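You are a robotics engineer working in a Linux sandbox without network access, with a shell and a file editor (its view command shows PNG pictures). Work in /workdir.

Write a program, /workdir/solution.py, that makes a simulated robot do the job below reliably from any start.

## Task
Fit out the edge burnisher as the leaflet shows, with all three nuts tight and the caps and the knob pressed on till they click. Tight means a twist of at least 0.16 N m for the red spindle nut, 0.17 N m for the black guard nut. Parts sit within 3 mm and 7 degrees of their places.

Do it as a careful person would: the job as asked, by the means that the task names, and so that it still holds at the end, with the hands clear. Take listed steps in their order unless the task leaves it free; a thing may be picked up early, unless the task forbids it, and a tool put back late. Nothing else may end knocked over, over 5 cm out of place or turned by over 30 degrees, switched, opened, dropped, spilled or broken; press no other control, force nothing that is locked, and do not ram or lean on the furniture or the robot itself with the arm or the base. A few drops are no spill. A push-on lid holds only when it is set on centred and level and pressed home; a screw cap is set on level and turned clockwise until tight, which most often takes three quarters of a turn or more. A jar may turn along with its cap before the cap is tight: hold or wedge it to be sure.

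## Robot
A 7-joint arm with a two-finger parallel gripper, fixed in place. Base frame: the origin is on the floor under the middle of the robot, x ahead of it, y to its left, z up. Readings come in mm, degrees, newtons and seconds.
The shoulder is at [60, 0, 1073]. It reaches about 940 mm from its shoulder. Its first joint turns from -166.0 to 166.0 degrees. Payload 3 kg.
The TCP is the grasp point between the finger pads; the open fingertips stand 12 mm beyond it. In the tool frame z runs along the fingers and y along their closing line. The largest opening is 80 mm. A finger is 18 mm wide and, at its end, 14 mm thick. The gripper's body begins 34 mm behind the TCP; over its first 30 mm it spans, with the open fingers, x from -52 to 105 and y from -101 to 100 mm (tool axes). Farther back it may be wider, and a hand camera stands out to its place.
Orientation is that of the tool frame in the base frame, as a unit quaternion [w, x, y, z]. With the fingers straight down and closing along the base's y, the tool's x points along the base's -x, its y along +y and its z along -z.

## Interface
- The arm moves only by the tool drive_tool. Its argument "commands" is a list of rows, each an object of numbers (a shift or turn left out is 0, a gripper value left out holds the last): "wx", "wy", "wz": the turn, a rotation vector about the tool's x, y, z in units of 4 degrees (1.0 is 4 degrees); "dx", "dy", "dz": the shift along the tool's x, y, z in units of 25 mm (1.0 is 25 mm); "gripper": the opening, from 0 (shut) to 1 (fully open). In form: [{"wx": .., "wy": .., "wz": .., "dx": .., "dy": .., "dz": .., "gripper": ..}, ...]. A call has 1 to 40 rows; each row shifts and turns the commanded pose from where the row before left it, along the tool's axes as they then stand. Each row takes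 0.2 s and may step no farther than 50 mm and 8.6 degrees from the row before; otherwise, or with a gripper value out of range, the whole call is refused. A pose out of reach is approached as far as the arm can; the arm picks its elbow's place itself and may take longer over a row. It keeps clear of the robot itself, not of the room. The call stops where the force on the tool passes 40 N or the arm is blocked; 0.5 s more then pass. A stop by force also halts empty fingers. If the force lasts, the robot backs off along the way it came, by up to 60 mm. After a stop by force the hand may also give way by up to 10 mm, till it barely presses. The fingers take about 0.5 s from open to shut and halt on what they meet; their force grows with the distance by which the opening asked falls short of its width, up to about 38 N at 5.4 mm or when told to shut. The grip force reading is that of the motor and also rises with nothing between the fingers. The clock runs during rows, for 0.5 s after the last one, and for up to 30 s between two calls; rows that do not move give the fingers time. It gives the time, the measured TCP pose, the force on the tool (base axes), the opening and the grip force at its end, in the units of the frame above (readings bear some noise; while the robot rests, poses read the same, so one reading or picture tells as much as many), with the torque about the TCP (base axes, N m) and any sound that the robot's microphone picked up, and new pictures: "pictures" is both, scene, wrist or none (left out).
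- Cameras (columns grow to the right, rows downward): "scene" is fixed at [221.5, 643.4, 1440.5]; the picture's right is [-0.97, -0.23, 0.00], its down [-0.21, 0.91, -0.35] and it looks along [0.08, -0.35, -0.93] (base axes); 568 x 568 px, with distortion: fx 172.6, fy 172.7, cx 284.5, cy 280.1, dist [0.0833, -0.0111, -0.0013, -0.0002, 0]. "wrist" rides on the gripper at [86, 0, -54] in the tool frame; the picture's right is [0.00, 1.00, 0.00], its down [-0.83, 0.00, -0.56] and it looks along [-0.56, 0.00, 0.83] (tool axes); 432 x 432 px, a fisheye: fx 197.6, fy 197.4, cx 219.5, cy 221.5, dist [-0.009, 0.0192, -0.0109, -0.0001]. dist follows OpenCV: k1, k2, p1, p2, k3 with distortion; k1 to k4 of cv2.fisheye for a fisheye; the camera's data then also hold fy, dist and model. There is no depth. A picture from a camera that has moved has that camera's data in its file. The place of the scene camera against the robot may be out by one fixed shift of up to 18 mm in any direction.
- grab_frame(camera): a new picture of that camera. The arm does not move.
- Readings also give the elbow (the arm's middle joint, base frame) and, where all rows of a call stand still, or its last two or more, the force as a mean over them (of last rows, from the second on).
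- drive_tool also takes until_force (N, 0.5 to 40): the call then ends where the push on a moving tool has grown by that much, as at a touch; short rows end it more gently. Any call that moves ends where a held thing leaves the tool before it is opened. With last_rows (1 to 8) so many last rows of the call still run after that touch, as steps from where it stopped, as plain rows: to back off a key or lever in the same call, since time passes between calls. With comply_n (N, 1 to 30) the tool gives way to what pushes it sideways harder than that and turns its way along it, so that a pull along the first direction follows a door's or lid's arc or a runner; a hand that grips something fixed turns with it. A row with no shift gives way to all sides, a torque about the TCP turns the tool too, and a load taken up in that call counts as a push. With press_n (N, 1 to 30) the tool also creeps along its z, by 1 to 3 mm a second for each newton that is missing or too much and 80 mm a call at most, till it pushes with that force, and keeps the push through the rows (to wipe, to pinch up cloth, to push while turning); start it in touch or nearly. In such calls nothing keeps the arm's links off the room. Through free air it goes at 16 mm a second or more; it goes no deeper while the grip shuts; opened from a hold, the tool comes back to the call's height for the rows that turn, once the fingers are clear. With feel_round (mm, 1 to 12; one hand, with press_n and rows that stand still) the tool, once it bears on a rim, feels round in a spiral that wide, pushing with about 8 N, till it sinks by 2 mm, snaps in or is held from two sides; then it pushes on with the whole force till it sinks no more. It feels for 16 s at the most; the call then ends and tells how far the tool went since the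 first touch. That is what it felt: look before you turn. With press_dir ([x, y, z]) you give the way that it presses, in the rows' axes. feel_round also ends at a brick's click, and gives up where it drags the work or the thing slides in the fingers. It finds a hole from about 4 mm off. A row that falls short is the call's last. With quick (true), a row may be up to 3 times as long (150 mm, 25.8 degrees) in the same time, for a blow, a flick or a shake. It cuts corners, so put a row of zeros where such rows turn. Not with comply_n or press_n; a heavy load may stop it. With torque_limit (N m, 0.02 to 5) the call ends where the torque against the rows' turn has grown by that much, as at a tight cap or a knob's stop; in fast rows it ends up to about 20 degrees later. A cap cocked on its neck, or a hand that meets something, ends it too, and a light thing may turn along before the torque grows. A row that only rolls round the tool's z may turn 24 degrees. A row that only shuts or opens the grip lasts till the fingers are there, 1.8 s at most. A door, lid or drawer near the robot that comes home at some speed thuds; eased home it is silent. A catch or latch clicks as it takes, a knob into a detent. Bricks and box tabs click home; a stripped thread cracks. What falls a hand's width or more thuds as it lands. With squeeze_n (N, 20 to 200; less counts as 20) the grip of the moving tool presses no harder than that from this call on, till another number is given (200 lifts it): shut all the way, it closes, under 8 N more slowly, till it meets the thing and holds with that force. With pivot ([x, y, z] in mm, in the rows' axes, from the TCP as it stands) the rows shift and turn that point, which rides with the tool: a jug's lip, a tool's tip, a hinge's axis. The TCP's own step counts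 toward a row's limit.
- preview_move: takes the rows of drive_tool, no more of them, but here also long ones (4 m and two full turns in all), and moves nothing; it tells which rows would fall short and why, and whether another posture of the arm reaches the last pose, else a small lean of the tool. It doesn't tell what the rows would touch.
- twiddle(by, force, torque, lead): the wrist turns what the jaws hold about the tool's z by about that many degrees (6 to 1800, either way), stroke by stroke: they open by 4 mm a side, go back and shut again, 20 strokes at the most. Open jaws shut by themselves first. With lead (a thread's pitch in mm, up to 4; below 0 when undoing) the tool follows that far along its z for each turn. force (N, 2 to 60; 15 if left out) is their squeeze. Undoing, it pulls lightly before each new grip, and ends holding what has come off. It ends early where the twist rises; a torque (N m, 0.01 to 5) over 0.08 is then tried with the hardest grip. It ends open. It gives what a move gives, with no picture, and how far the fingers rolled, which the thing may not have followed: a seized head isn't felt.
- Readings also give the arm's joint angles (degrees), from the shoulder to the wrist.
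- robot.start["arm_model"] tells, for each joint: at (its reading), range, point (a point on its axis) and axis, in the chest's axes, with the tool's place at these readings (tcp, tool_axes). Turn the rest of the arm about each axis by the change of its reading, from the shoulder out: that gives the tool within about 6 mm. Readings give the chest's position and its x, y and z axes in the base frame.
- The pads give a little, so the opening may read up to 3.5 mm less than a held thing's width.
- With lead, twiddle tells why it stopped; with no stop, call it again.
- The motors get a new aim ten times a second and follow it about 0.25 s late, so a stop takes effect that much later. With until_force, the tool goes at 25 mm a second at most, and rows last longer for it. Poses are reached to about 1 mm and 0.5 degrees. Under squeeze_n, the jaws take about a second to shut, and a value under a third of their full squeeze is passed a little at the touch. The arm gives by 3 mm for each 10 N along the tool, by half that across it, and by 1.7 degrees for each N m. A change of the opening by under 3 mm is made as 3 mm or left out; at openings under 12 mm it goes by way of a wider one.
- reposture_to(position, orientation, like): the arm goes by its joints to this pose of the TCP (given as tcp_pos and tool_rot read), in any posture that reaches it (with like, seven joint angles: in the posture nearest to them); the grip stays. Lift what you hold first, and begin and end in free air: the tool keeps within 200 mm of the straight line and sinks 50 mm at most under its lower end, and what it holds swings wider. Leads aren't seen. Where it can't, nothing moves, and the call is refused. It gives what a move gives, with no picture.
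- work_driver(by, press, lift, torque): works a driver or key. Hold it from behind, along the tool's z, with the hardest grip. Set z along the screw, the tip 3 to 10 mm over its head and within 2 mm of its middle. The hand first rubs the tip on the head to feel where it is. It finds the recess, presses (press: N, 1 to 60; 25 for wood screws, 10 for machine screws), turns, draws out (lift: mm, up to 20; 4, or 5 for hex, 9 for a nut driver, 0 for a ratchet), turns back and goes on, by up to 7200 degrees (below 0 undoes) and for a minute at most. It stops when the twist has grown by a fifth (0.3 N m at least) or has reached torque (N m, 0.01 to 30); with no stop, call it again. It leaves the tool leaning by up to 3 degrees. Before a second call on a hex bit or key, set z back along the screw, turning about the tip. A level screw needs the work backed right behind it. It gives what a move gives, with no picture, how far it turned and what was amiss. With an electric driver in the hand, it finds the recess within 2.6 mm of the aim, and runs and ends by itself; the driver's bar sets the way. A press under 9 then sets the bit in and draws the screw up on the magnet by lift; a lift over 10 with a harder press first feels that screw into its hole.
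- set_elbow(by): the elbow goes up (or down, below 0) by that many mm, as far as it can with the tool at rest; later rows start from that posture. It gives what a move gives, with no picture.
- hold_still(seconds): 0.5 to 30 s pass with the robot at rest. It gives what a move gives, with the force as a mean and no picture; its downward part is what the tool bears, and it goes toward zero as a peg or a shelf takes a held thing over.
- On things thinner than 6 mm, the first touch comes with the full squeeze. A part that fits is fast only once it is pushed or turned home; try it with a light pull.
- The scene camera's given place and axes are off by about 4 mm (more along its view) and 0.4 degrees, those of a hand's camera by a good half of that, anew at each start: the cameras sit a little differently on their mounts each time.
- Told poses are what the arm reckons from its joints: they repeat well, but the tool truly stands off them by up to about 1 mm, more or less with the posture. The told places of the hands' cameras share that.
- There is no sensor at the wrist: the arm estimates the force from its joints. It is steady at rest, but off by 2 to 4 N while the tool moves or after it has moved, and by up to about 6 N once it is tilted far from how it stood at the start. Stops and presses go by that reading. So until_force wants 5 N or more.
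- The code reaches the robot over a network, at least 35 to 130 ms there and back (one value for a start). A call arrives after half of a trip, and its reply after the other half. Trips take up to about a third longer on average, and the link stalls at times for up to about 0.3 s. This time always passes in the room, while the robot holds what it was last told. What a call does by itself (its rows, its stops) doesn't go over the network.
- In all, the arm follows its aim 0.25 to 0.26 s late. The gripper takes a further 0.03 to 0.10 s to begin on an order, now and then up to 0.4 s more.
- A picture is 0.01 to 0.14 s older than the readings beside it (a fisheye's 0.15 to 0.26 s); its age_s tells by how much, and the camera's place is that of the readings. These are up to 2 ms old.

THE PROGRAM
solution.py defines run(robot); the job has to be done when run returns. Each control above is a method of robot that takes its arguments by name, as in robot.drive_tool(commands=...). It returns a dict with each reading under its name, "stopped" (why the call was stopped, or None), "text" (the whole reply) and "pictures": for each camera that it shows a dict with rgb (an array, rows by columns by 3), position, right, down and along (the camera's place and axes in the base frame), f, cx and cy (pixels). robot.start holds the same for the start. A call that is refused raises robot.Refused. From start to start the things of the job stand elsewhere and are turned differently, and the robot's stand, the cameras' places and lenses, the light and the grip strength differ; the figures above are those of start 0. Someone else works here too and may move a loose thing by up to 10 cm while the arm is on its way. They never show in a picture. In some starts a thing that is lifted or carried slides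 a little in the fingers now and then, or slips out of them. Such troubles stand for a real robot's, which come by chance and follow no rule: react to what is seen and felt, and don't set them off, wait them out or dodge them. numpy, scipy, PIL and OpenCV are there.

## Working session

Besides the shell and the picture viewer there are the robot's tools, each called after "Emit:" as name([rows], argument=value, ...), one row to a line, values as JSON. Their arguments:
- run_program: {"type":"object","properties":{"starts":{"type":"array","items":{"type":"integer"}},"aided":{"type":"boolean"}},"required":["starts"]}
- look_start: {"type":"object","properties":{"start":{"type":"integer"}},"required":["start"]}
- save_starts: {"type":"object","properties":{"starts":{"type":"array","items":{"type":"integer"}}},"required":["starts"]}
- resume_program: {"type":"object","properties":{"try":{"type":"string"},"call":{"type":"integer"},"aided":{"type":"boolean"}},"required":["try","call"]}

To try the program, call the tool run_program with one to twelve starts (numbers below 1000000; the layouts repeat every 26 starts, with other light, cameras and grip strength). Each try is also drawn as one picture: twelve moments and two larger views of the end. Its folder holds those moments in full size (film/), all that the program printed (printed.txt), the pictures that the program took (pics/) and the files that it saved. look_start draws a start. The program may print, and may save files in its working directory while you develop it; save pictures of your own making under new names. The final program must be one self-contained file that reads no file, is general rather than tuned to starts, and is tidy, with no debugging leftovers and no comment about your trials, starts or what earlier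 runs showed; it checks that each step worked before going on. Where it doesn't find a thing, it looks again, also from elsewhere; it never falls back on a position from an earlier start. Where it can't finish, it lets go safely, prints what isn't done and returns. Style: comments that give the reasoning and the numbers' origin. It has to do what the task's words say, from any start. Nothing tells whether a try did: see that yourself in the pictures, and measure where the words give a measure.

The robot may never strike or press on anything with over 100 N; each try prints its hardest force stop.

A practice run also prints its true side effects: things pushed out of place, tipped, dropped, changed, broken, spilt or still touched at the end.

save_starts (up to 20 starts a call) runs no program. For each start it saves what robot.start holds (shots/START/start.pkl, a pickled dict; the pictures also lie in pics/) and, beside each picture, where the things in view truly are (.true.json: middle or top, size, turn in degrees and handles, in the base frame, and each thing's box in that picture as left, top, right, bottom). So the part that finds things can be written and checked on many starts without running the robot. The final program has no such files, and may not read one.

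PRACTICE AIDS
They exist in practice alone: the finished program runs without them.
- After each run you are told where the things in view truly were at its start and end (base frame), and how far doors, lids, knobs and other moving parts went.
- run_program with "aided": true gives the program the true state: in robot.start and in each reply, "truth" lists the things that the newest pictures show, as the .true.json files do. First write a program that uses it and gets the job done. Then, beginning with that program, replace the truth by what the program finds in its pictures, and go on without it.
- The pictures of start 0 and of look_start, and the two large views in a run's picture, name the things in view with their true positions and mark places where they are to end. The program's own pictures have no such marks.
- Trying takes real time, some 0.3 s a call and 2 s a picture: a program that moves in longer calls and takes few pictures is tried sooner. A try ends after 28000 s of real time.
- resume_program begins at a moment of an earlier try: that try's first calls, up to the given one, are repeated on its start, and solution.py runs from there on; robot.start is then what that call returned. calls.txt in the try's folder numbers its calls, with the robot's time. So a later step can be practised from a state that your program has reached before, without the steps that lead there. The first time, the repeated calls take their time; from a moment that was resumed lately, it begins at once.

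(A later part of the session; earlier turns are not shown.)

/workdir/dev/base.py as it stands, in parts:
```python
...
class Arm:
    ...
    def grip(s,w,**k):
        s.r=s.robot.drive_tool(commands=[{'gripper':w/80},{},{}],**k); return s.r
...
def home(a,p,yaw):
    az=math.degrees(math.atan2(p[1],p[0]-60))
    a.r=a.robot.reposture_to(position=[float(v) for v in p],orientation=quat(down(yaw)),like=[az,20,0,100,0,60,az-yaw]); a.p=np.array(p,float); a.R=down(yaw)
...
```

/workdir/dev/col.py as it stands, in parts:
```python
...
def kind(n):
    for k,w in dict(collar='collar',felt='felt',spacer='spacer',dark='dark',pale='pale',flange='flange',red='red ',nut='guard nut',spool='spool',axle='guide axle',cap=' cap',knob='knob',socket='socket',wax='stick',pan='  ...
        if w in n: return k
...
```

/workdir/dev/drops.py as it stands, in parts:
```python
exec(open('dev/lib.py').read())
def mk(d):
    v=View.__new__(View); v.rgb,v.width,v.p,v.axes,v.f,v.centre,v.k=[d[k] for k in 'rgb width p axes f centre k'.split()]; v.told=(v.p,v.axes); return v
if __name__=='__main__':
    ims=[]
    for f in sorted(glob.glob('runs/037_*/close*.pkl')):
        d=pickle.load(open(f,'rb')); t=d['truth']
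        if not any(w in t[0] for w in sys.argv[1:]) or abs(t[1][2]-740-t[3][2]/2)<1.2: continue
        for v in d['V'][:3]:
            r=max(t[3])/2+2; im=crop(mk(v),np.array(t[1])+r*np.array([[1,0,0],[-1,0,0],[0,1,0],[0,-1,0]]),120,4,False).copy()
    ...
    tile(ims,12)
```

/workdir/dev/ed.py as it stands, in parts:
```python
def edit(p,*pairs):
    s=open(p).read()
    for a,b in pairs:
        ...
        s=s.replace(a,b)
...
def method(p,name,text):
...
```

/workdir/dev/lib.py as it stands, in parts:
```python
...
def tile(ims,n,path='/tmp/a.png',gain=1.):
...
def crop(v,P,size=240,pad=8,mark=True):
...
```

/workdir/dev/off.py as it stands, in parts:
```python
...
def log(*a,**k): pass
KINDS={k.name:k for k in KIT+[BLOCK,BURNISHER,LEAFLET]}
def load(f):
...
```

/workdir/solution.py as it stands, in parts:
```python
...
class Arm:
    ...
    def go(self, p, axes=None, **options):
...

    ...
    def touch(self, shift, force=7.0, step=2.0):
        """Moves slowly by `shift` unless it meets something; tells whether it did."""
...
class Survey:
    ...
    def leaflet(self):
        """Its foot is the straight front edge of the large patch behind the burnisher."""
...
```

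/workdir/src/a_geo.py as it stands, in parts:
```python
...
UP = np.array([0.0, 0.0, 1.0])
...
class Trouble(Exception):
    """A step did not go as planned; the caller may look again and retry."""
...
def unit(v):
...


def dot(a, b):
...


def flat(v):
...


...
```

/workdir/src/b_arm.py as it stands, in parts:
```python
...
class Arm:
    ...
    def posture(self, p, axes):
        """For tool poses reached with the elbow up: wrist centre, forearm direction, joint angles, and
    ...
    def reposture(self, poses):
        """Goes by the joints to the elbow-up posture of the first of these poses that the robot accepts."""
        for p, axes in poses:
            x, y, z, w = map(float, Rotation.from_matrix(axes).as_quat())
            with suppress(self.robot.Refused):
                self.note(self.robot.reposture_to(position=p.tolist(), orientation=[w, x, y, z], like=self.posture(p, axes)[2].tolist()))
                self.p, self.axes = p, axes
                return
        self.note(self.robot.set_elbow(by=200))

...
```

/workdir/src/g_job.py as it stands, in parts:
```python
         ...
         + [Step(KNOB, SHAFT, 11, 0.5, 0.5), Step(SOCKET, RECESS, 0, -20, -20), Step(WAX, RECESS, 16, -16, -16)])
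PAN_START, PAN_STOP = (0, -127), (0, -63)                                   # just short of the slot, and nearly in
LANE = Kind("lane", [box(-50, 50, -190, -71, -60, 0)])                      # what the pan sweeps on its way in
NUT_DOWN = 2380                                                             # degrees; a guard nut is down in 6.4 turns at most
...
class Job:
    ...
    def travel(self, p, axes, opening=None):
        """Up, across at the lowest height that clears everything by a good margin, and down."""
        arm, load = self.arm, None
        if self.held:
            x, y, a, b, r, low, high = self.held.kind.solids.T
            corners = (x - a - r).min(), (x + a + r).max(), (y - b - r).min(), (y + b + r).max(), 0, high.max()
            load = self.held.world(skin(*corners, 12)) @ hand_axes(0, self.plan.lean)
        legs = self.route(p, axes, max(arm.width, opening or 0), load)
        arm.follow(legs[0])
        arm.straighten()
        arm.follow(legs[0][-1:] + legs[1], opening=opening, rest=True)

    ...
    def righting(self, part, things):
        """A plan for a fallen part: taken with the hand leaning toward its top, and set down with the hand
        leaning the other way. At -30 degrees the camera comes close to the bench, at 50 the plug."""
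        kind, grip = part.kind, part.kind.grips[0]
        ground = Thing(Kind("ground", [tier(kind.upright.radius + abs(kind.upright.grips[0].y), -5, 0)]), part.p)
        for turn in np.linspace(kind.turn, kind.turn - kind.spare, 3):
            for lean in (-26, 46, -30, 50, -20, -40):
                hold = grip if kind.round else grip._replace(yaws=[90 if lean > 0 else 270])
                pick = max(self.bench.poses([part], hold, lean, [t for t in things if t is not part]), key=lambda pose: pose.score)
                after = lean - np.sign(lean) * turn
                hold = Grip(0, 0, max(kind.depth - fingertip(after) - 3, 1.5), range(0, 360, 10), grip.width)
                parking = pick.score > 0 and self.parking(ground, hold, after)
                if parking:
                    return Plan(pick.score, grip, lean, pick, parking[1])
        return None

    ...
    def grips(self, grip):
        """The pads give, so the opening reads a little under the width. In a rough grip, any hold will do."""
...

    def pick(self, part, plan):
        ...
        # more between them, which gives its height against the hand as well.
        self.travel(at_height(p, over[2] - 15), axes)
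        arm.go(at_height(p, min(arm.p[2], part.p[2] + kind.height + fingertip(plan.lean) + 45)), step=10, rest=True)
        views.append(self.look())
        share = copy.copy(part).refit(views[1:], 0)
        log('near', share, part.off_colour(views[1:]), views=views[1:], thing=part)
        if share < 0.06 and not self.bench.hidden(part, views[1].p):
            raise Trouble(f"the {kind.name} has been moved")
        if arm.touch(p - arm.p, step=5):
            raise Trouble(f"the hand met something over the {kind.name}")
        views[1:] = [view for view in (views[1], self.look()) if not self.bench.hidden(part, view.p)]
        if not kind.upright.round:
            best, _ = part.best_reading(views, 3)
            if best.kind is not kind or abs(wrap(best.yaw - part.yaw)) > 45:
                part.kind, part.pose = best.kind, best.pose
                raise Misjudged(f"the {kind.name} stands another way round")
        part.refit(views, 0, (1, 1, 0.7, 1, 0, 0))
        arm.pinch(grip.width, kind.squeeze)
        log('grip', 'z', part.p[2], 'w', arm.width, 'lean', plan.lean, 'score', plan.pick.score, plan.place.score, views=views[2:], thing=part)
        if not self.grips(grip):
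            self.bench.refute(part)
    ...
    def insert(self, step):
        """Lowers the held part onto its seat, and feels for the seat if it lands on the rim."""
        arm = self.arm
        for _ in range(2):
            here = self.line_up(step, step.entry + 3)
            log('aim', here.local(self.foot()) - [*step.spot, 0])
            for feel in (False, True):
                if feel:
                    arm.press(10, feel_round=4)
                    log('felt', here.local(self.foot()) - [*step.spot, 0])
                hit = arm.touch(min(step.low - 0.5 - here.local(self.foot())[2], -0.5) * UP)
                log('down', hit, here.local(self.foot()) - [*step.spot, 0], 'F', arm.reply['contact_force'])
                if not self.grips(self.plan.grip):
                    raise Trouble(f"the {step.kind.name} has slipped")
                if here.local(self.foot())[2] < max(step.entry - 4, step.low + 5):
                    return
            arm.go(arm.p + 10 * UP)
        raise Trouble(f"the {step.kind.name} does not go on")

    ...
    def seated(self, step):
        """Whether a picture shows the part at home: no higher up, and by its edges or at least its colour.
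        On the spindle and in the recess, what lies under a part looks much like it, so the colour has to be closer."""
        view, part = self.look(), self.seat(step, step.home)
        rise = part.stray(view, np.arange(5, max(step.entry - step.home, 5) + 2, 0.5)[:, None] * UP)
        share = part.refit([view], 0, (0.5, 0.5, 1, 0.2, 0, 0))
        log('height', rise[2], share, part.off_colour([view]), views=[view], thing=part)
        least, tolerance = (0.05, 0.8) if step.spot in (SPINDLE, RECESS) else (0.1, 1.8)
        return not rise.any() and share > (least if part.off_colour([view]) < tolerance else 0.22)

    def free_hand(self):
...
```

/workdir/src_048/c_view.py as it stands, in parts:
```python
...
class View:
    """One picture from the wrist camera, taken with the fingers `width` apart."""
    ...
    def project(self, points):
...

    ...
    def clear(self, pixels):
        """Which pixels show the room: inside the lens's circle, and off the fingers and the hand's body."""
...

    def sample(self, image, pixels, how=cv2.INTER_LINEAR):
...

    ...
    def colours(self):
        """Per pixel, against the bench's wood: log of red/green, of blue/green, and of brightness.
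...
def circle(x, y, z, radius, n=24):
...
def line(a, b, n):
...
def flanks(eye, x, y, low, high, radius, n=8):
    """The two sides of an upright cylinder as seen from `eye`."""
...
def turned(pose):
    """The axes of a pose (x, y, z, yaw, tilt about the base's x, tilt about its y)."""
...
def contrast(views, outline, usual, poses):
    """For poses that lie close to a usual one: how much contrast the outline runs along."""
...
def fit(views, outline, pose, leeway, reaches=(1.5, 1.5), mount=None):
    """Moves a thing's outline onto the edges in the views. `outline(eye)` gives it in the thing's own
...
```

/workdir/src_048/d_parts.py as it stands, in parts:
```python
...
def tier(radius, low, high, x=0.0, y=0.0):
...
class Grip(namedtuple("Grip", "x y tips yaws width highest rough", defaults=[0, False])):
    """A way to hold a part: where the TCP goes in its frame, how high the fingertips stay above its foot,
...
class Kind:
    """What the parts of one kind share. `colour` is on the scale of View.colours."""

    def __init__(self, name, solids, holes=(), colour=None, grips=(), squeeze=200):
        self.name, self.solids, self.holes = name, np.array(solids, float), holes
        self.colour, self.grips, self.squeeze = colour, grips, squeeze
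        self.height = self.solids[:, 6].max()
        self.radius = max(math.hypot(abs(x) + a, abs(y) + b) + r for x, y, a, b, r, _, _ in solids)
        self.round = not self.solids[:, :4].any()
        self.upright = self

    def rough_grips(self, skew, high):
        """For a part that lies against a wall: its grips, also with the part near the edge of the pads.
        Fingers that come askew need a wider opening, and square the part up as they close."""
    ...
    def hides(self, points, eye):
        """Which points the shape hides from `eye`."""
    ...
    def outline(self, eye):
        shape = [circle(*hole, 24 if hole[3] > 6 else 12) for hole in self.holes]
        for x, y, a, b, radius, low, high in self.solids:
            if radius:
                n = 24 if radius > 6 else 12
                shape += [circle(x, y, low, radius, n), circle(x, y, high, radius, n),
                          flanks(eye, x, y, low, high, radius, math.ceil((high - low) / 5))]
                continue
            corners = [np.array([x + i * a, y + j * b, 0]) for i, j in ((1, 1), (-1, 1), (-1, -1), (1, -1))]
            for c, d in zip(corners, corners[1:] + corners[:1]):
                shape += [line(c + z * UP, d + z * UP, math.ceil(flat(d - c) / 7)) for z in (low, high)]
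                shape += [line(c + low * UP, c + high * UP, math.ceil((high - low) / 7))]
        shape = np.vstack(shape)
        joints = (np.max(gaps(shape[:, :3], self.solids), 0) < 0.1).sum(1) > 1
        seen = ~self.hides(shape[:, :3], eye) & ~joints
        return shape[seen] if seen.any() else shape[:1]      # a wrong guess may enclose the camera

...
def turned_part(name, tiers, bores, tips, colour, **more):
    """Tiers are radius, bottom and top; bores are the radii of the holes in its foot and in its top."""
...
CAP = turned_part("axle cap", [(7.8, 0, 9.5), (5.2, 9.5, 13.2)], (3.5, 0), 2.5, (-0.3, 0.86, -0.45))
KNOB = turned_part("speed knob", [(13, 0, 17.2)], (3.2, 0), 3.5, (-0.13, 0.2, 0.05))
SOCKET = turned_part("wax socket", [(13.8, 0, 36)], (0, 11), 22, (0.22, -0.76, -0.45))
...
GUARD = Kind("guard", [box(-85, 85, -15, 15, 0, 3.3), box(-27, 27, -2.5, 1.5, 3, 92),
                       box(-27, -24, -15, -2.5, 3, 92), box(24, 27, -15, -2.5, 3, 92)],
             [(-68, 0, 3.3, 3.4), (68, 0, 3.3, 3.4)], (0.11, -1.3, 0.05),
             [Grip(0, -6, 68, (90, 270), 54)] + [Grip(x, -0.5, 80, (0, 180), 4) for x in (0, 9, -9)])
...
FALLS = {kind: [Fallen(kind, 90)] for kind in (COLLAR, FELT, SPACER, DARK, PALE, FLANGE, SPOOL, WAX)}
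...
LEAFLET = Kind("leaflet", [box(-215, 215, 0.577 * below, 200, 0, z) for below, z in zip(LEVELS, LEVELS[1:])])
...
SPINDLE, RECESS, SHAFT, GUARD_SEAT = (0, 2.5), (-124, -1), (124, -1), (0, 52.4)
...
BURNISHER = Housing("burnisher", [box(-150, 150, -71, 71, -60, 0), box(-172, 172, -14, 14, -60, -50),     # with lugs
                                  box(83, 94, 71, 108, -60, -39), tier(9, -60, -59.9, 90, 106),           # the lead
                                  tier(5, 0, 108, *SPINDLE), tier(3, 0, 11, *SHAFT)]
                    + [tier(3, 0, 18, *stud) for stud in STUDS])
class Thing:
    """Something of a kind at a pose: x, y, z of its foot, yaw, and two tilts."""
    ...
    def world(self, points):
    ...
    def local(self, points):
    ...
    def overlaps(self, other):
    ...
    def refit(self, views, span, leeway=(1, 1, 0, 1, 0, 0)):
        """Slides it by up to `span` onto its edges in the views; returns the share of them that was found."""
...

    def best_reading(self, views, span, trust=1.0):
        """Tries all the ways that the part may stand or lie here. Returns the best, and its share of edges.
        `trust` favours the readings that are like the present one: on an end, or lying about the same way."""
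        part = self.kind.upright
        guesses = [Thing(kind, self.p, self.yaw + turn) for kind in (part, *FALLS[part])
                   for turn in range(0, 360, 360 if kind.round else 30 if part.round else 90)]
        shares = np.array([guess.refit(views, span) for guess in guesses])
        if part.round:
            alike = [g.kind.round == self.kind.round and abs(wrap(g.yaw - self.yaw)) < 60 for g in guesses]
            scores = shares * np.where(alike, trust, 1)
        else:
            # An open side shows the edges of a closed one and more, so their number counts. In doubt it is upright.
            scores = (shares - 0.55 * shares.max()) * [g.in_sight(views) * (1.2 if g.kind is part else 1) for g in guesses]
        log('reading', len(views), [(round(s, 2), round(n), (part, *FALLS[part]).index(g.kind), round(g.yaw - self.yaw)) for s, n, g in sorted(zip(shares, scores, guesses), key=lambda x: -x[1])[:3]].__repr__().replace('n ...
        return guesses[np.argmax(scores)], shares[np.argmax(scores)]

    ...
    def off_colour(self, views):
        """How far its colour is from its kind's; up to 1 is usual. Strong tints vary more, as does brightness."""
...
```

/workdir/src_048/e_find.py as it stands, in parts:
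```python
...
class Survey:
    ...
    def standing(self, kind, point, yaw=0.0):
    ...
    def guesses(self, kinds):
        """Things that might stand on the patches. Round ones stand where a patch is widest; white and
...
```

View /tmp/a.png

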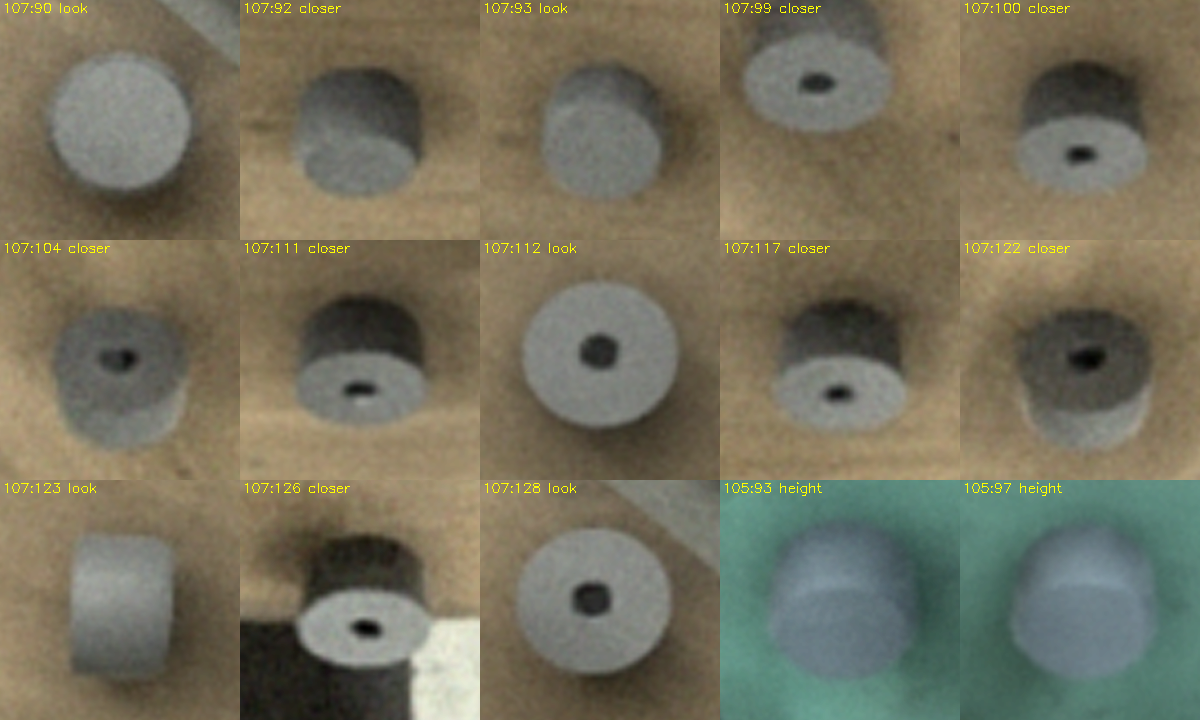

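```bash
cd /workdir; cat > /tmp/k.py <<'E'
exec(open('dev/off.py').read())
import re
data=[]
for f in sorted(glob.glob('runs/04[489]_start*/log.txt')):
    on=False
    for l in open(f):
        if ' look ' in l: on='speed knob' in l
        if 'TROUBLE speed' in l: break
        m=re.search(r'(p\d+) (look|near|grip)',l)
        if on and m:
            d=pickle.load(open(f[:-7]+m[1]+'.pkl','rb')); data.append((m[2],mk(d),d['pose']))
print(len(data))
def outline(r0,r1,zm,rm,h):
    def f(eye):
        S=[circle(0,0,h,r1)]
        c=circle(0,0,0,r0); S.append(c[dot(c[:,:2],eye[:2]-c[:,:2])>0])
        for (za,ra),(zb,rb),n in (((0,r0),(zm,rm),3),((zm,rm),(h,r1),1)):
            a,b=flanks(eye,0,0,za-.01,za+.01,ra,1),flanks(eye,0,0,zb-.01,zb+.01,rb,1)
            if flat(eye)>15: S+=[line(a[i,:3],b[i,:3],n) for i in (0,1)]
        return np.vstack(S)
    return f
R=np.arange(10,15.1,.25)
for tag in ('look','near','grip'):
  print(tag)
  for name,z in [('top',17.2),('top',16),('top',14),('foot',0)]+[('flank',z) for z in (2,5,8,11,14,16)]:
    sc=[]
    for r in R:
        s=0
        for t,v,pose in data:
            if t!=tag: continue
            def o(eye):
                c=circle(0,0,z,r)
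                return c if name=='top' else c[np.argsort(-dot(c[:,:2],eye[:2]))[:10]] if name=='foot' else flanks(eye,0,0,z-1,z+1,r,2)
            s+=contrast([v],o,pose,pose[None])[0]
        sc.append(s)
    print('  ',name,z,R[np.argmax(sc)],round(max(sc)/max(np.mean(sc),1e-6),2))
pickle.dump([(t,dict(rgb=v.rgb,width=v.width,p=v.p,axes=v.axes,f=v.f,centre=v.centre,k=v.k),p) for t,v,p in data],open('/tmp/knob.pkl','wb'))
E
dev/py /tmp/k.py; ls runs/0*/close*.pkl | wc -l; cat dev/lib.py | cut -c1-200; ls dev
```

```text
105
look
   top 17.2 12.5 1.34
   top 16 12.75 1.34
   top 14 12.75 1.33
   foot 0 13.75 1.46
   flank 2 14.5 1.14
   flank 5 13.5 1.12
   flank 8 13.25 1.13
   flank 11 13.0 1.16
   flank 14 13.0 1.21
   flank 16 12.75 1.23
near
   top 17.2 12.75 1.24
   top 16 13.25 1.21
   top 14 14.5 1.17
   foot 0 13.25 1.19
   flank 2 13.75 1.1
   flank 5 10.0 1.07
   flank 8 11.0 1.09
   flank 11 11.75 1.15
   flank 14 12.5 1.22
   flank 16 12.75 1.28
grip
   top 17.2 12.5 1.12
   top 16 13.0 1.08
   top 14 11.25 1.05
   foot 0 13.0 1.21
   flank 2 10.75 1.19
   flank 5 12.5 1.15
   flank 8 10.75 1.12
   flank 11 10.0 1.26
   flank 14 11.25 1.36
   flank 16 12.0 1.41
55
import glob,pickle,sys,json
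for f in sorted(glob.glob('/workdir/src/[a-s]_*.py')): exec(compile(open(f).read(),f,'exec'))
def tile(ims,n,path='/tmp/a.png',gain=1.):
    ims=[np.dstack([i]*3) if i.ndim==2 else i for i in ims]; h=max(i.shape[0] for i in ims); w=max(i.shape[1] for i in ims)
    ims=[np.pad(i,((0,h-i.shape[0]),(0,w-i.shape[1]),(0,0))) for i in ims]
    while len(ims)%n: ims.append(np.zeros_like(ims[0]))
    im=np.vstack([np.hstack(ims[i:i+n]) for i in range(0,len(ims),n)])
    cv2.imwrite(path,np.clip(im[...,::-1]*gain,0,255).astype(np.uint8))
def views(d): return [View(v['shot'],v['width']) for v in d['V']]
def lv(f):
    d=pickle.load(open(f,'rb')); v=View(d,d['width']); w,x,y,z=d['rot']; v.tcp=np.array(d['tcp']); v.hand=Rotation.from_quat([x,y,z,w]).as_matrix(); return v
def crop(v,P,size=240,pad=8,mark=True):
    px=v.project(P); lo,hi=px.min(0)-pad,px.max(0)+pad; c=(lo+hi)/2; k=size/max(hi-lo)
    M=np.array([[k,0,size/2-k*c[0]],[0,k,size/2-k*c[1]]]); im=cv2.warpAffine(v.rgb,M,(size,size),flags=cv2.INTER_CUBIC); im=np.clip(im*(110/max(np.median(im),40)),0,255).astype(np.uint8)
    if mark:
        for q in (px-c)*k+size/2: cv2.circle(im,tuple(int(round(t)) for t in q),1,(0,255,0),-1)
    return im
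KIT=[s.kind for s in STEPS]
__pycache__
absent.py
ax7.py
base.py
build.sh
cal.py
col.py
det.py
dims.py
drops.py
dropstat.py
ed.py
errs.py
ex.py
exam.py
exam2.py
exam3.py
final.py
fit.py
fk.py
gdir.py
geo1.py
geo2.py
geo3.py
geo4.py
geo5.py
green.py
lay.py
leaf.py
lib.py
lstat.py
off.py
pk.py
plan.py
plan2.py
plan3.py
py
reading.py
scan.py
scan2.py
show.py
skew.py
sl.py
slid.py
slid2.py
stat.py
stat2.py
stat3.py
stray.py
stray2.py
stroke.py
t11.py
t_deck.py
t_drop.py
t_fall.py
t_left.py
t_off.py
t_slide.py
t_wall.py
tr.sh
tri.py
why.py
why2.py
worlds.pkl
x006.pkl
```

```bash
cd /workdir; cat > /tmp/e.py <<'E'
exec(open('dev/ed.py').read())
D='src/d_parts.py'
edit(D,('''`colour` is on the scale of View.colours."""

    def __init__(self, name, solids, holes=(), colour=None, grips=(), squeeze=200):
        self.name, self.solids, self.holes = name, np.array(solids, float), holes
''','''`colour` is on the scale of View.colours; the top is narrower by the share `taper`."""

    def __init__(self, name, solids, holes=(), colour=None, grips=(), squeeze=200, taper=0.0):
        self.name, self.solids, self.holes, self.taper = name, np.array(solids, float), holes, taper
'''),
('''        return shape[seen] if''','''        shape[:, :2] *= 1 - self.taper * shape[:, 2:3] / self.height
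        return shape[seen] if'''),
('''[(13, 0, 17.2)], (3.2, 0), 3.5, (-0.13, 0.2, 0.05))''','''[(13.6, 0, 17.2)], (3.2, 0), 3.5, (-0.13, 0.2, 0.05), taper=0.08)'''),
('''        self.upright = self
''','''        self.upright, self.foot, self.axes = self, np.zeros(3), np.eye(3)
'''),
('''    def best_reading(''','''    def bore_votes(self, views):
        """For a part with a narrow bore in its foot alone: how many views show it as a dark spot where it should be,
        or show none in the top, less those that speak against."""
        part, votes = self.kind.upright, 0.0
        for z, side in ((0, -1), (part.height, 1)) if part in (CAP, KNOB) else ():
            points = self.world(np.vstack([z * UP, circle(0, 0, z, 4.8, 8)[:, :3]]) @ self.kind.axes.T + self.kind.foot)
            for view in views:
                pixels = view.project(points)
                if side * unit(view.p - points[0]) @ turned(self.pose) @ self.kind.axes[:, 2] > 0.4 and view.clear(pixels[0]):
                    middle, *round_it = view.sample(view.colours, pixels)[:, 2]
                    votes += side * np.clip((middle - np.median(round_it)) / 0.3 + 1, -1, 1)
        return votes

    def best_reading('''))
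edit('src/g_job.py',('''        least, tolerance = (0.05, 0.8) if step.spot in (SPINDLE, RECESS) else (0.1, 1.8)
        return not rise.any() and share > (least if part.off_colour([view]) < tolerance else 0.22)
''','''        off = part.off_colour([view])
        return not rise.any() and share > (0.02 if off < 0.8 else 0.1 if off < 1.8 and step.spot not in (SPINDLE, RECESS) else 0.22)
'''))
E
python3 /tmp/e.py; cat > /tmp/k2.py <<'E'
exec(open('dev/off.py').read())
import re
if sys.argv[1]=='0':
  S={}
  for t,d,p in pickle.load(open('/tmp/knob.pkl','rb')):
    v=mk(d); old=turned_part("speed knob", [(13, 0, 17.2)], (3.2, 0), 3.5, (-0.13, 0.2, 0.05))
    a=Thing(KNOB,p[:3]); s=a.refit([v],0)
    S.setdefault(t,[]).append((Thing(old,p[:3]).refit([v],0),s,a.bore_votes([v])))
  for t,s in S.items(): print(t,np.percentile(s,[0,10,50],axis=0).round(2).tolist())
ims=[]
for f in sorted(glob.glob('runs/04*_start*/log.txt'))[int(sys.argv[1])::2]:
    for l in open(f):
        m=re.search(r'(p\d+) closer',l)
        if not m or not os.path.exists(f[:-7]+m[1]+'.pkl'): continue
        d=pickle.load(open(f[:-7]+m[1]+'.pkl','rb')); k=KINDS[d['kind']]
        if k not in (KNOB,CAP): continue
        v=mk(d); G=[Thing(kk,d['pose'][:3],d['pose'][3]+turn) for kk in (k,*FALLS[k]) for turn in range(0,360,360 if kk.round else 30)]
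        sh=[g.refit([v],6) for g in G]; vo=[g.bore_votes([v]) for g in G]; i=1+int(np.argmax(np.array(sh[1:-1])+.04*np.array(vo[1:-1])))
        P=G[0].world(k.outline(G[0].local(v.p))[:,:3]); im=crop(v,P,150,14,False).copy()
        for n,(nm,j) in enumerate((('up',0),('lie',i),('head',-1))): cv2.putText(im,f'{nm} {sh[j]:.2f} {vo[j]:.1f}',(2,122+12*n),0,.38,(255,255,0))
        cv2.putText(im,f[6:8]+':'+f[14:-8]+':'+m[1],(2,10),0,.38,(255,255,0)); ims.append(im)
pickle.dump(ims,open('/tmp/i'+sys.argv[1],'wb'))
E
sed -i '1a import os' /tmp/k2.py; (dev/py /tmp/k2.py 0 & dev/py /tmp/k2.py 1; wait); dev/py -c "
exec(open('dev/lib.py').read()); I=pickle.load(open('/tmp/i0','rb'))+pickle.load(open('/tmp/i1','rb')); print(len(I)); tile(I[-48:],8)"
```

```text
look [[0.14, 0.16, 0.87], [0.24, 0.31, 0.98], [0.35, 0.46, 1.0]]
near [[0.01, 0.01, 0.85], [0.17, 0.18, 0.91], [0.25, 0.3, 0.99]]
grip [[0.01, 0.01, 0.0], [0.16, 0.15, 0.82], [0.22, 0.25, 0.95]]
103
```

View /tmp/a.png

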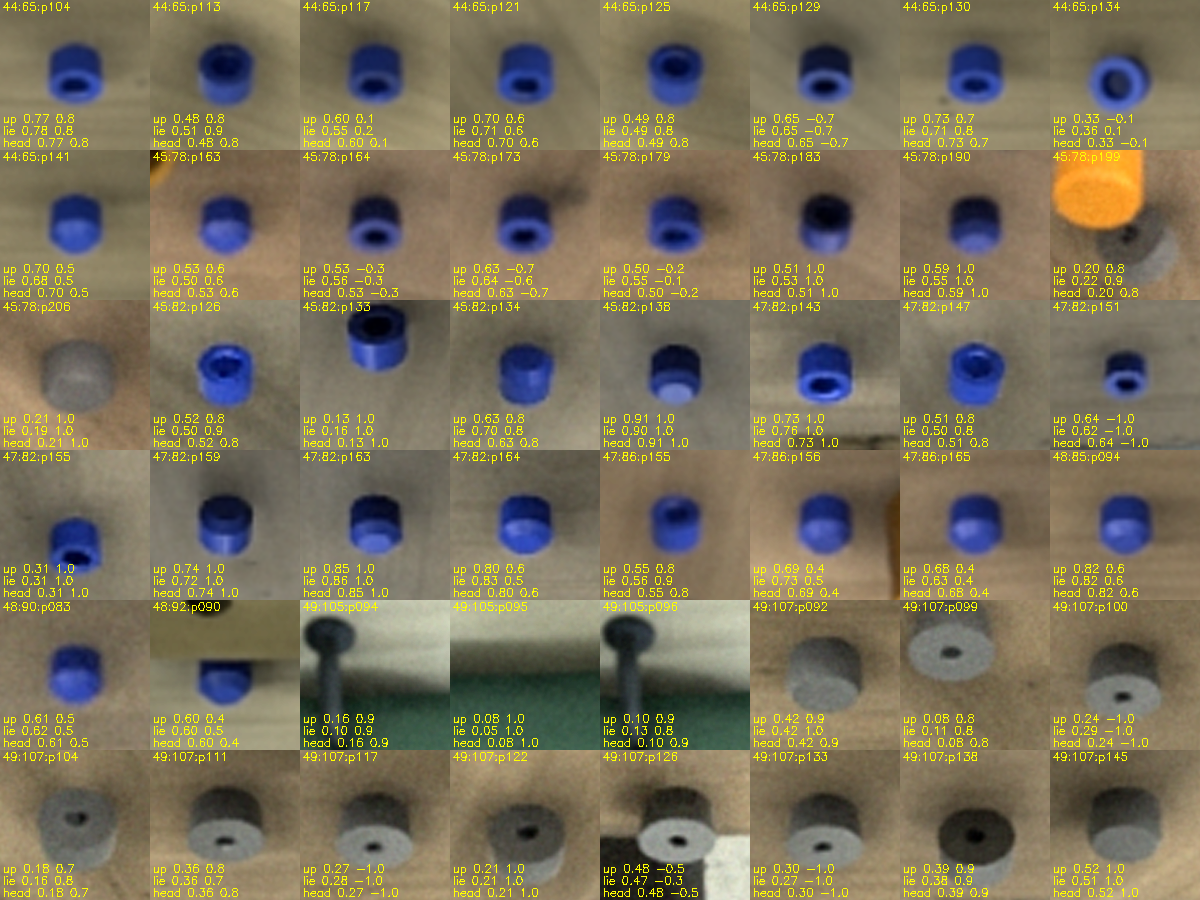

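```bash
cd /workdir; cat > /tmp/e.py <<'E'
exec(open('dev/ed.py').read())
D='src/d_parts.py'
edit(D,('''        self.upright, self.foot, self.axes = self, np.zeros(3), np.eye(3)
''','''        self.upright = self
'''),('''by the share `taper`."""

''','''by the share `taper`."""

    foot, axes = np.zeros(3), np.eye(3)

'''))
method(D,'bore_votes','''
    def bore_votes(self, views):
        """The knob has faint edges and much the same outline every way up, but the bore in its foot is dark.
        Each end in sight votes 1 if it has or lacks that dark spot as it should, else -1."""
        kind, votes = self.kind, 0.0
        for z, side in ((0, -1), (KNOB.height, 1)) if kind.upright is KNOB else ():
            rings = self.world(np.array([circle(0, 0, z, radius, 8)[:, :3] for radius in (0, 3, 8)]) @ kind.axes.T + kind.foot)
            for view in views:
                pixels = view.project(rings)
                if side * unit(view.p - rings[0, 0]) @ turned(self.pose) @ kind.axes[:, 2] > 0.4 and view.clear(pixels).all():
                    bright = view.sample(view.colours, pixels)[..., 2]
                    votes += side * np.clip((bright[:2].min() - np.median(bright[2]) + 0.4) / 0.2, -1, 1)
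        return votes
''')
edit(D,('''            scores = shares * np.where(alike, trust, 1)
''','''            scores = shares * np.where(alike, trust, 1) + [0.05 * guess.bore_votes(views) for guess in guesses]
'''))
E
python3 /tmp/e.py; sed -i 's/if k not in (KNOB,CAP)/if k is not KNOB/; s/runs\/04\*_start/runs\/0[34]*_start/; s/crop(v,P,150,14/crop(v,P,150,20/' /tmp/k2.py; (dev/py /tmp/k2.py 0 & dev/py /tmp/k2.py 1; wait); dev/py -c "
exec(open('dev/lib.py').read()); I=pickle.load(open('/tmp/i0','rb'))+pickle.load(open('/tmp/i1','rb')); print(len(I)); tile(I[-48:],8)"
```

```text
look [[0.14, 0.16, 1.0], [0.24, 0.31, 1.0], [0.35, 0.46, 1.0]]
near [[0.01, 0.01, 1.0], [0.17, 0.18, 1.0], [0.25, 0.3, 1.0]]
grip [[0.01, 0.01, 0.0], [0.16, 0.15, 1.0], [0.22, 0.25, 1.0]]
48
```

View /tmp/a.png

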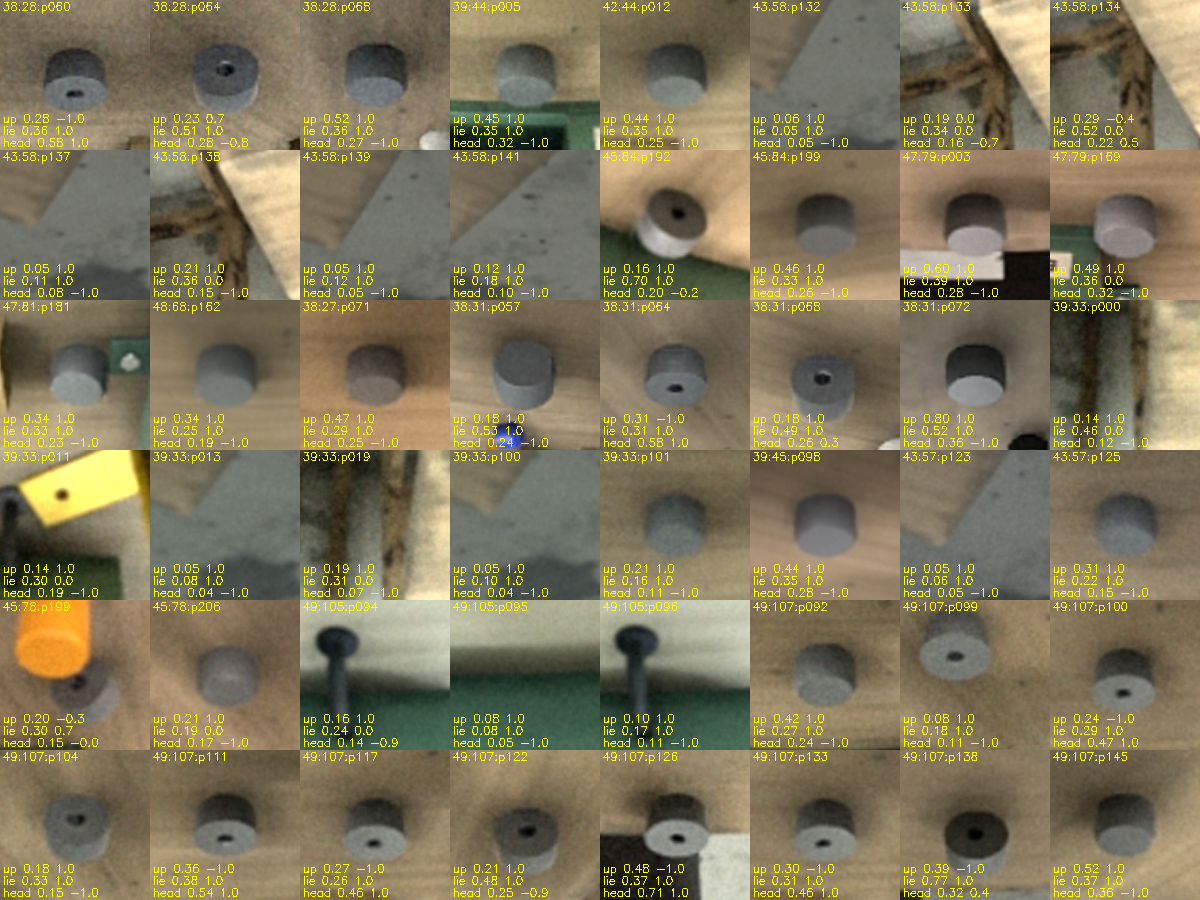

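```bash
cd /workdir; cat > /tmp/e.py <<'E'
exec(open('dev/ed.py').read())
import re
D='src/d_parts.py'
s=open(D).read(); a=s.index('    def bore_votes'); b=s.index('    def best_reading'); open(D,'w').write(s[:a]+s[b:])
edit(D,(''' + [0.05 * guess.bore_votes(views) for guess in guesses]''',''),('''    foot, axes = np.zeros(3), np.eye(3)

''',''))
edit('src/g_job.py',('''        if arm.touch(p - arm.p, step=5):
            raise Trouble(f"the hand met something over the {kind.name}")
''','''        if arm.touch(p - arm.p, step=5):
            if arm.p[2] > p[2] + 2:
                raise Trouble(f"the hand met something over the {kind.name}")
            arm.go(arm.p + 1.5 * UP, rest=True)     # that was only the bench
'''))
s=open('src/a_geo.py').read()
open('src/a_geo.py','w').write('''"""Fits out the edge burnisher in the order of its leaflet.

The wrist camera maps the bench, and outlines of the parts' shapes are fitted to its pictures. Each part is looked
at again as it is picked up, and once more in the hand, together with the burnisher, before it is lowered by feel.
A step counts as done when the twist has risen or the click has been heard, and a picture shows the part at home.
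After any trouble the bench is looked over anew; a part that has fallen is stood up again and the step starts over.

Lengths are in mm, angles in degrees and forces in N. Places are in the base frame unless said otherwise.
"""
'''+s)
E
python3 /tmp/e.py; cat dev/final.py; python3 dev/final.py; wc solution.py; grep -n "log(\|traceback\|pickle\|print(\|open(" solution.py; awk 'length>125' solution.py | wc -l; python3 - <<'E'
import ast,builtins,re
src=open('/workdir/solution.py').read(); t=ast.parse(src)
names=[n.name for n in ast.walk(t) if isinstance(n,(ast.FunctionDef,ast.ClassDef))]+[x.id for n in t.body if isinstance(n,ast.Assign) for x in ast.walk(n) if isinstance(x,ast.Name) and isinstance(x.ctx,ast.Store)]
print('unused',[n for n in set(names) if len(re.findall(r'\b%s\b'%n,src))<2])
for f in ast.walk(t):
    if isinstance(f,ast.FunctionDef):
        st={x.id for x in ast.walk(f) if isinstance(x,ast.Name) and isinstance(x.ctx,ast.Store)}|{a.arg for a in f.args.args}; ld={x.id for x in ast.walk(f) if isinstance(x,ast.Name) and isinstance(x.ctx,ast.Load)}
        if st-ld-{'_','self'}: print(f.name,st-ld-{'_','self'})
E
```

```text
import ast,glob
s=''.join(open(f).read() for f in sorted(glob.glob('/workdir/src/[a-s]_*.py')))
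def islog(n): return isinstance(n,ast.Expr) and isinstance(n.value,ast.Call) and getattr(n.value.func,'id','')=='log' or isinstance(n,(ast.If,ast.For)) and not n.orelse and all(map(islog,n.body))
drop={i for n in ast.walk(ast.parse(s)) if islog(n) for i in range(n.lineno,n.end_lineno+1)}
s=''.join(l for i,l in enumerate(s.splitlines(True),1) if i not in drop).rstrip('\n')+'\n\n\ndef run(robot):\n    Job(robot).run()\n'
open('/workdir/solution.py','w').write(s); print(len(s.splitlines()),'lines; longest',max(map(len,s.splitlines())))
1668 lines; longest 139
 1668 11420 89718 solution.py
355:        logs = np.log(cv2.GaussianBlur(self.rgb.astype(np.float32), (0, 0), 0.7) + 6)
1660:            print(f"Stopped: {trouble}. Not done: " + ", ".join(step.kind.name for step in self.steps))
17
unused []
travel {'low'}
insert {'hit'}
```

```bash
cd /workdir; cat > /tmp/e.py <<'E'
exec(open('dev/ed.py').read())
edit('src/g_job.py',("x, y, a, b, r, low, high = self.held","x, y, a, b, r, _, high = self.held"),
("                hit = arm.touch(min(step.low","                arm.touch(min(step.low"),("log('down', hit, ","log('down', "))
E
python3 /tmp/e.py; python3 dev/final.py; awk 'length>125 {print FILENAME":"FNR": "$0}' src/[a-g]_*.py | grep -v " log("
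```

```text
1668 lines; longest 139
src/b_arm.py:73:                 self.note(self.robot.reposture_to(position=p.tolist(), orientation=[w, x, y, z], like=self.posture(p, axes)[2].tolist()))
src/b_arm.py:120:         if rest:    # The tool rests within a millimetre of its aim, so the reading cures errors in the tracking, as a push leaves.
src/b_arm.py:123:             self.axes = self.axes @ Rotation.from_rotvec(0.3 * Rotation.from_matrix(self.axes.T @ axes).as_rotvec()).as_matrix()
src/c_view.py:35:         return q[..., :2] * (t * (1 + t2 * (k[0] + t2 * (k[1] + t2 * (k[2] + t2 * k[3])))) / r)[..., None] * self.f + self.centre
src/d_parts.py:37:     """What the parts of one kind share. `colour` is on the scale of View.colours; the top is narrower by the share `taper`."""
src/d_parts.py:132:     return Kind(name, [tier(*t) for t in tiers], holes, colour, [Grip(0, 0, tips, range(0, 360, 10), width, top - 5)], **more)
src/d_parts.py:156:            grips=[Grip(0, -44, 12, (90, 270), 23.3, 20), Grip(0, -37, 12, (0, 180), 27.5, 20), Grip(0, 50.4, 14, (0, 180), 3.2, 22),
src/d_parts.py:227:         self.pose, share = fit(views, self.kind.outline, self.pose, np.multiply(leeway, [1, 1, 1, not self.kind.round, 1, 1]))
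src/e_find.py:87:                 yield from (self.standing(k, self.grid[i, j]) for k in group if abs(k.radius - depth[i, j] - 1.5) < 4 + 0.2 * k.radius)
src/e_find.py:100:                 yield from [g for g in guesses if not any(t.overlaps(g) for t in known if flat(t.p - g.p) < t.kind.radius + 30)][:1]
src/f_bench.py:46:         return any(t.kind.hides(t.local(middle), t.local(eye))[0] for t in self.fixed if t.kind in (BURNISHER, GUARD, LEAFLET))
src/f_bench.py:117:             scores.append(np.where(clear > (0.9 if grip.rough else 2.9), np.minimum(clear, 14) + 0.15 * np.minimum(room, 30), -1))
src/g_job.py:19: NUT_DOWN = 2380                                                             # degrees; a guard nut is down in 6.4 turns at most
src/g_job.py:213:         merit = np.minimum(room, 60) - 0.02 * np.linalg.norm(spots - part.p, axis=1) - 0.3 * np.maximum(abs(reach - 540) - 130, 0)
src/g_job.py:218:                 yield from (Thing(kind, best, part.yaw + turn) for turn in ((0,) if kind.round else (0, 45, -45, 90, -90, 135, -135, 180)))
src/g_job.py:252:                 pick = max(self.bench.poses([part], hold, lean, [t for t in things if t is not part]), key=lambda pose: pose.score)
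src/g_job.py:645:         return not rise.any() and share > (0.02 if off < 0.8 else 0.1 if off < 1.8 and step.spot not in (SPINDLE, RECESS) else 0.22)
```

```bash
cd /workdir; cat > /tmp/e.py <<'E'
exec(open('dev/ed.py').read())
edit('src/b_arm.py',
('''            with suppress(self.robot.Refused):
''','''            joints = self.posture(p, axes)[2].tolist()
            with suppress(self.robot.Refused):
'''),("like=self.posture(p, axes)[2].tolist()","like=joints"),
('''        if rest:    # The tool rests within a millimetre of its aim, so the reading cures errors in the tracking, as a push leaves.
''','''        if rest:
            # The tool rests within a millimetre of its aim; any more is an error in the tracking, such as a push leaves.
'''),
('''            self.axes = self.axes @ Rotation.from_rotvec(0.3 * Rotation.from_matrix(self.axes.T @ axes).as_rotvec()).as_matrix()
''','''            twist = Rotation.from_matrix(self.axes.T @ axes).as_rotvec()
            self.axes = self.axes @ Rotation.from_rotvec(0.3 * twist).as_matrix()
'''))
edit('src/c_view.py',('''        return q[..., :2] * (t * (1 + t2 * (k[0] + t2 * (k[1] + t2 * (k[2] + t2 * k[3])))) / r)[..., None] * self.f + self.centre
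''','''        bent = t * (1 + t2 * (k[0] + t2 * (k[1] + t2 * (k[2] + t2 * k[3]))))
        return q[..., :2] * (bent / r)[..., None] * self.f + self.centre
'''))
edit('src/d_parts.py',('''View.colours; the top is narrower by the share `taper`."""''','''View.colours,
    and `taper` is the share by which the top is narrower than the foot."""'''),
('''    return Kind(name, [tier(*t) for t in tiers], holes, colour, [Grip(0, 0, tips, range(0, 360, 10), width, top - 5)], **more)
''','''    grip = Grip(0, 0, tips, range(0, 360, 10), width, top - 5)
    return Kind(name, [tier(*t) for t in tiers], holes, colour, [grip], **more)
'''),
(''' 27.5, 20), Grip(0, 50.4, 14, (0, 180), 3.2, 22),
                  Grip(33.6, 12, 14, (90, 270), 3.2, 22), Grip(-33.6, 12, 14, (90, 270), 3.2, 22)])''',''' 27.5, 20),
                  Grip(0, 50.4, 14, (0, 180), 3.2, 22)] + [Grip(x, 12, 14, (90, 270), 3.2, 22) for x in (33.6, -33.6)])'''),
('''        self.pose, share = fit(views, self.kind.outline, self.pose, np.multiply(leeway, [1, 1, 1, not self.kind.round, 1, 1]))
''','''        leeway = np.multiply(leeway, [1, 1, 1, not self.kind.round, 1, 1])
        self.pose, share = fit(views, self.kind.outline, self.pose, leeway)
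'''))
edit('src/e_find.py',('''                yield from (self.standing(k, self.grid[i, j]) for k in group if abs(k.radius - depth[i, j] - 1.5) < 4 + 0.2 * k.radius)
''','''                yield from (self.standing(kind, self.grid[i, j]) for kind in group
                            if abs(kind.radius - depth[i, j] - 1.5) < 4 + 0.2 * kind.radius)
'''),
('''                yield from [g for g in guesses if not any(t.overlaps(g) for t in known if flat(t.p - g.p) < t.kind.radius + 30)][:1]
''','''                neighbours = [t for t in known if flat(t.p - guesses[0].p) < t.kind.radius + 30]
                yield from [guess for guess in guesses if not any(t.overlaps(guess) for t in neighbours)][:1]
'''))
edit('src/f_bench.py',('''        return any(t.kind.hides(t.local(middle), t.local(eye))[0] for t in self.fixed if t.kind in (BURNISHER, GUARD, LEAFLET))
''','''        large = [t for t in self.fixed if t.kind in (BURNISHER, GUARD, LEAFLET)]
        return any(t.kind.hides(t.local(middle), t.local(eye))[0] for t in large)
'''),
('''            scores.append(np.where(clear > (0.9 if grip.rough else 2.9), np.minimum(clear, 14) + 0.15 * np.minimum(room, 30), -1))
''','''            score = np.minimum(clear, 14) + 0.15 * np.minimum(room, 30)
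            scores.append(np.where(clear > (0.9 if grip.rough else 2.9), score, -1))
'''))
edit('src/g_job.py',('''(0, -63)                                   # just''','''(0, -63)                   # just'''),
('''-60, 0)])                      # what''','''-60, 0)])      # what'''),
('''2380                                                             # degrees''','''2380                                             # degrees'''),
('''        merit = np.minimum(room, 60) - 0.02 * np.linalg.norm(spots - part.p, axis=1) - 0.3 * np.maximum(abs(reach - 540) - 130, 0)
        merit[room < 15] = -np.inf
''','''        strain = np.maximum(abs(reach - 540) - 130, 0)
        merit = np.minimum(room, 60) - 0.02 * np.linalg.norm(spots - part.p, axis=1) - 0.3 * strain
        merit[room < 15] = -np.inf
        turns = (0,) if kind.round else (0, 45, -45, 90, -90, 135, -135, 180)
'''),
('''for turn in ((0,) if kind.round else (0, 45, -45, 90, -90, 135, -135, 180)))''','''for turn in turns)'''),
('''        kind, grip = part.kind, part.kind.grips[0]
''','''        kind, grip, things = part.kind, part.kind.grips[0], [t for t in things if t is not part]
'''),
('''hold, lean, [t for t in things if t is not part]), key''','''hold, lean, things), key'''),
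('''        return not rise.any() and share > (0.02 if off < 0.8 else 0.1 if off < 1.8 and step.spot not in (SPINDLE, RECESS) else 0.22)
''','''        least = 0.02 if off < 0.8 else 0.1 if off < 1.8 and step.spot not in (SPINDLE, RECESS) else 0.22
        return not rise.any() and share > least
'''))
E
python3 /tmp/e.py; python3 dev/final.py; python3 -c "import solution"; rm -rf __pycache__; cp -r src src_050; cp solution.py dev/solution_050.py
```

```text
1682 lines; longest 125
```

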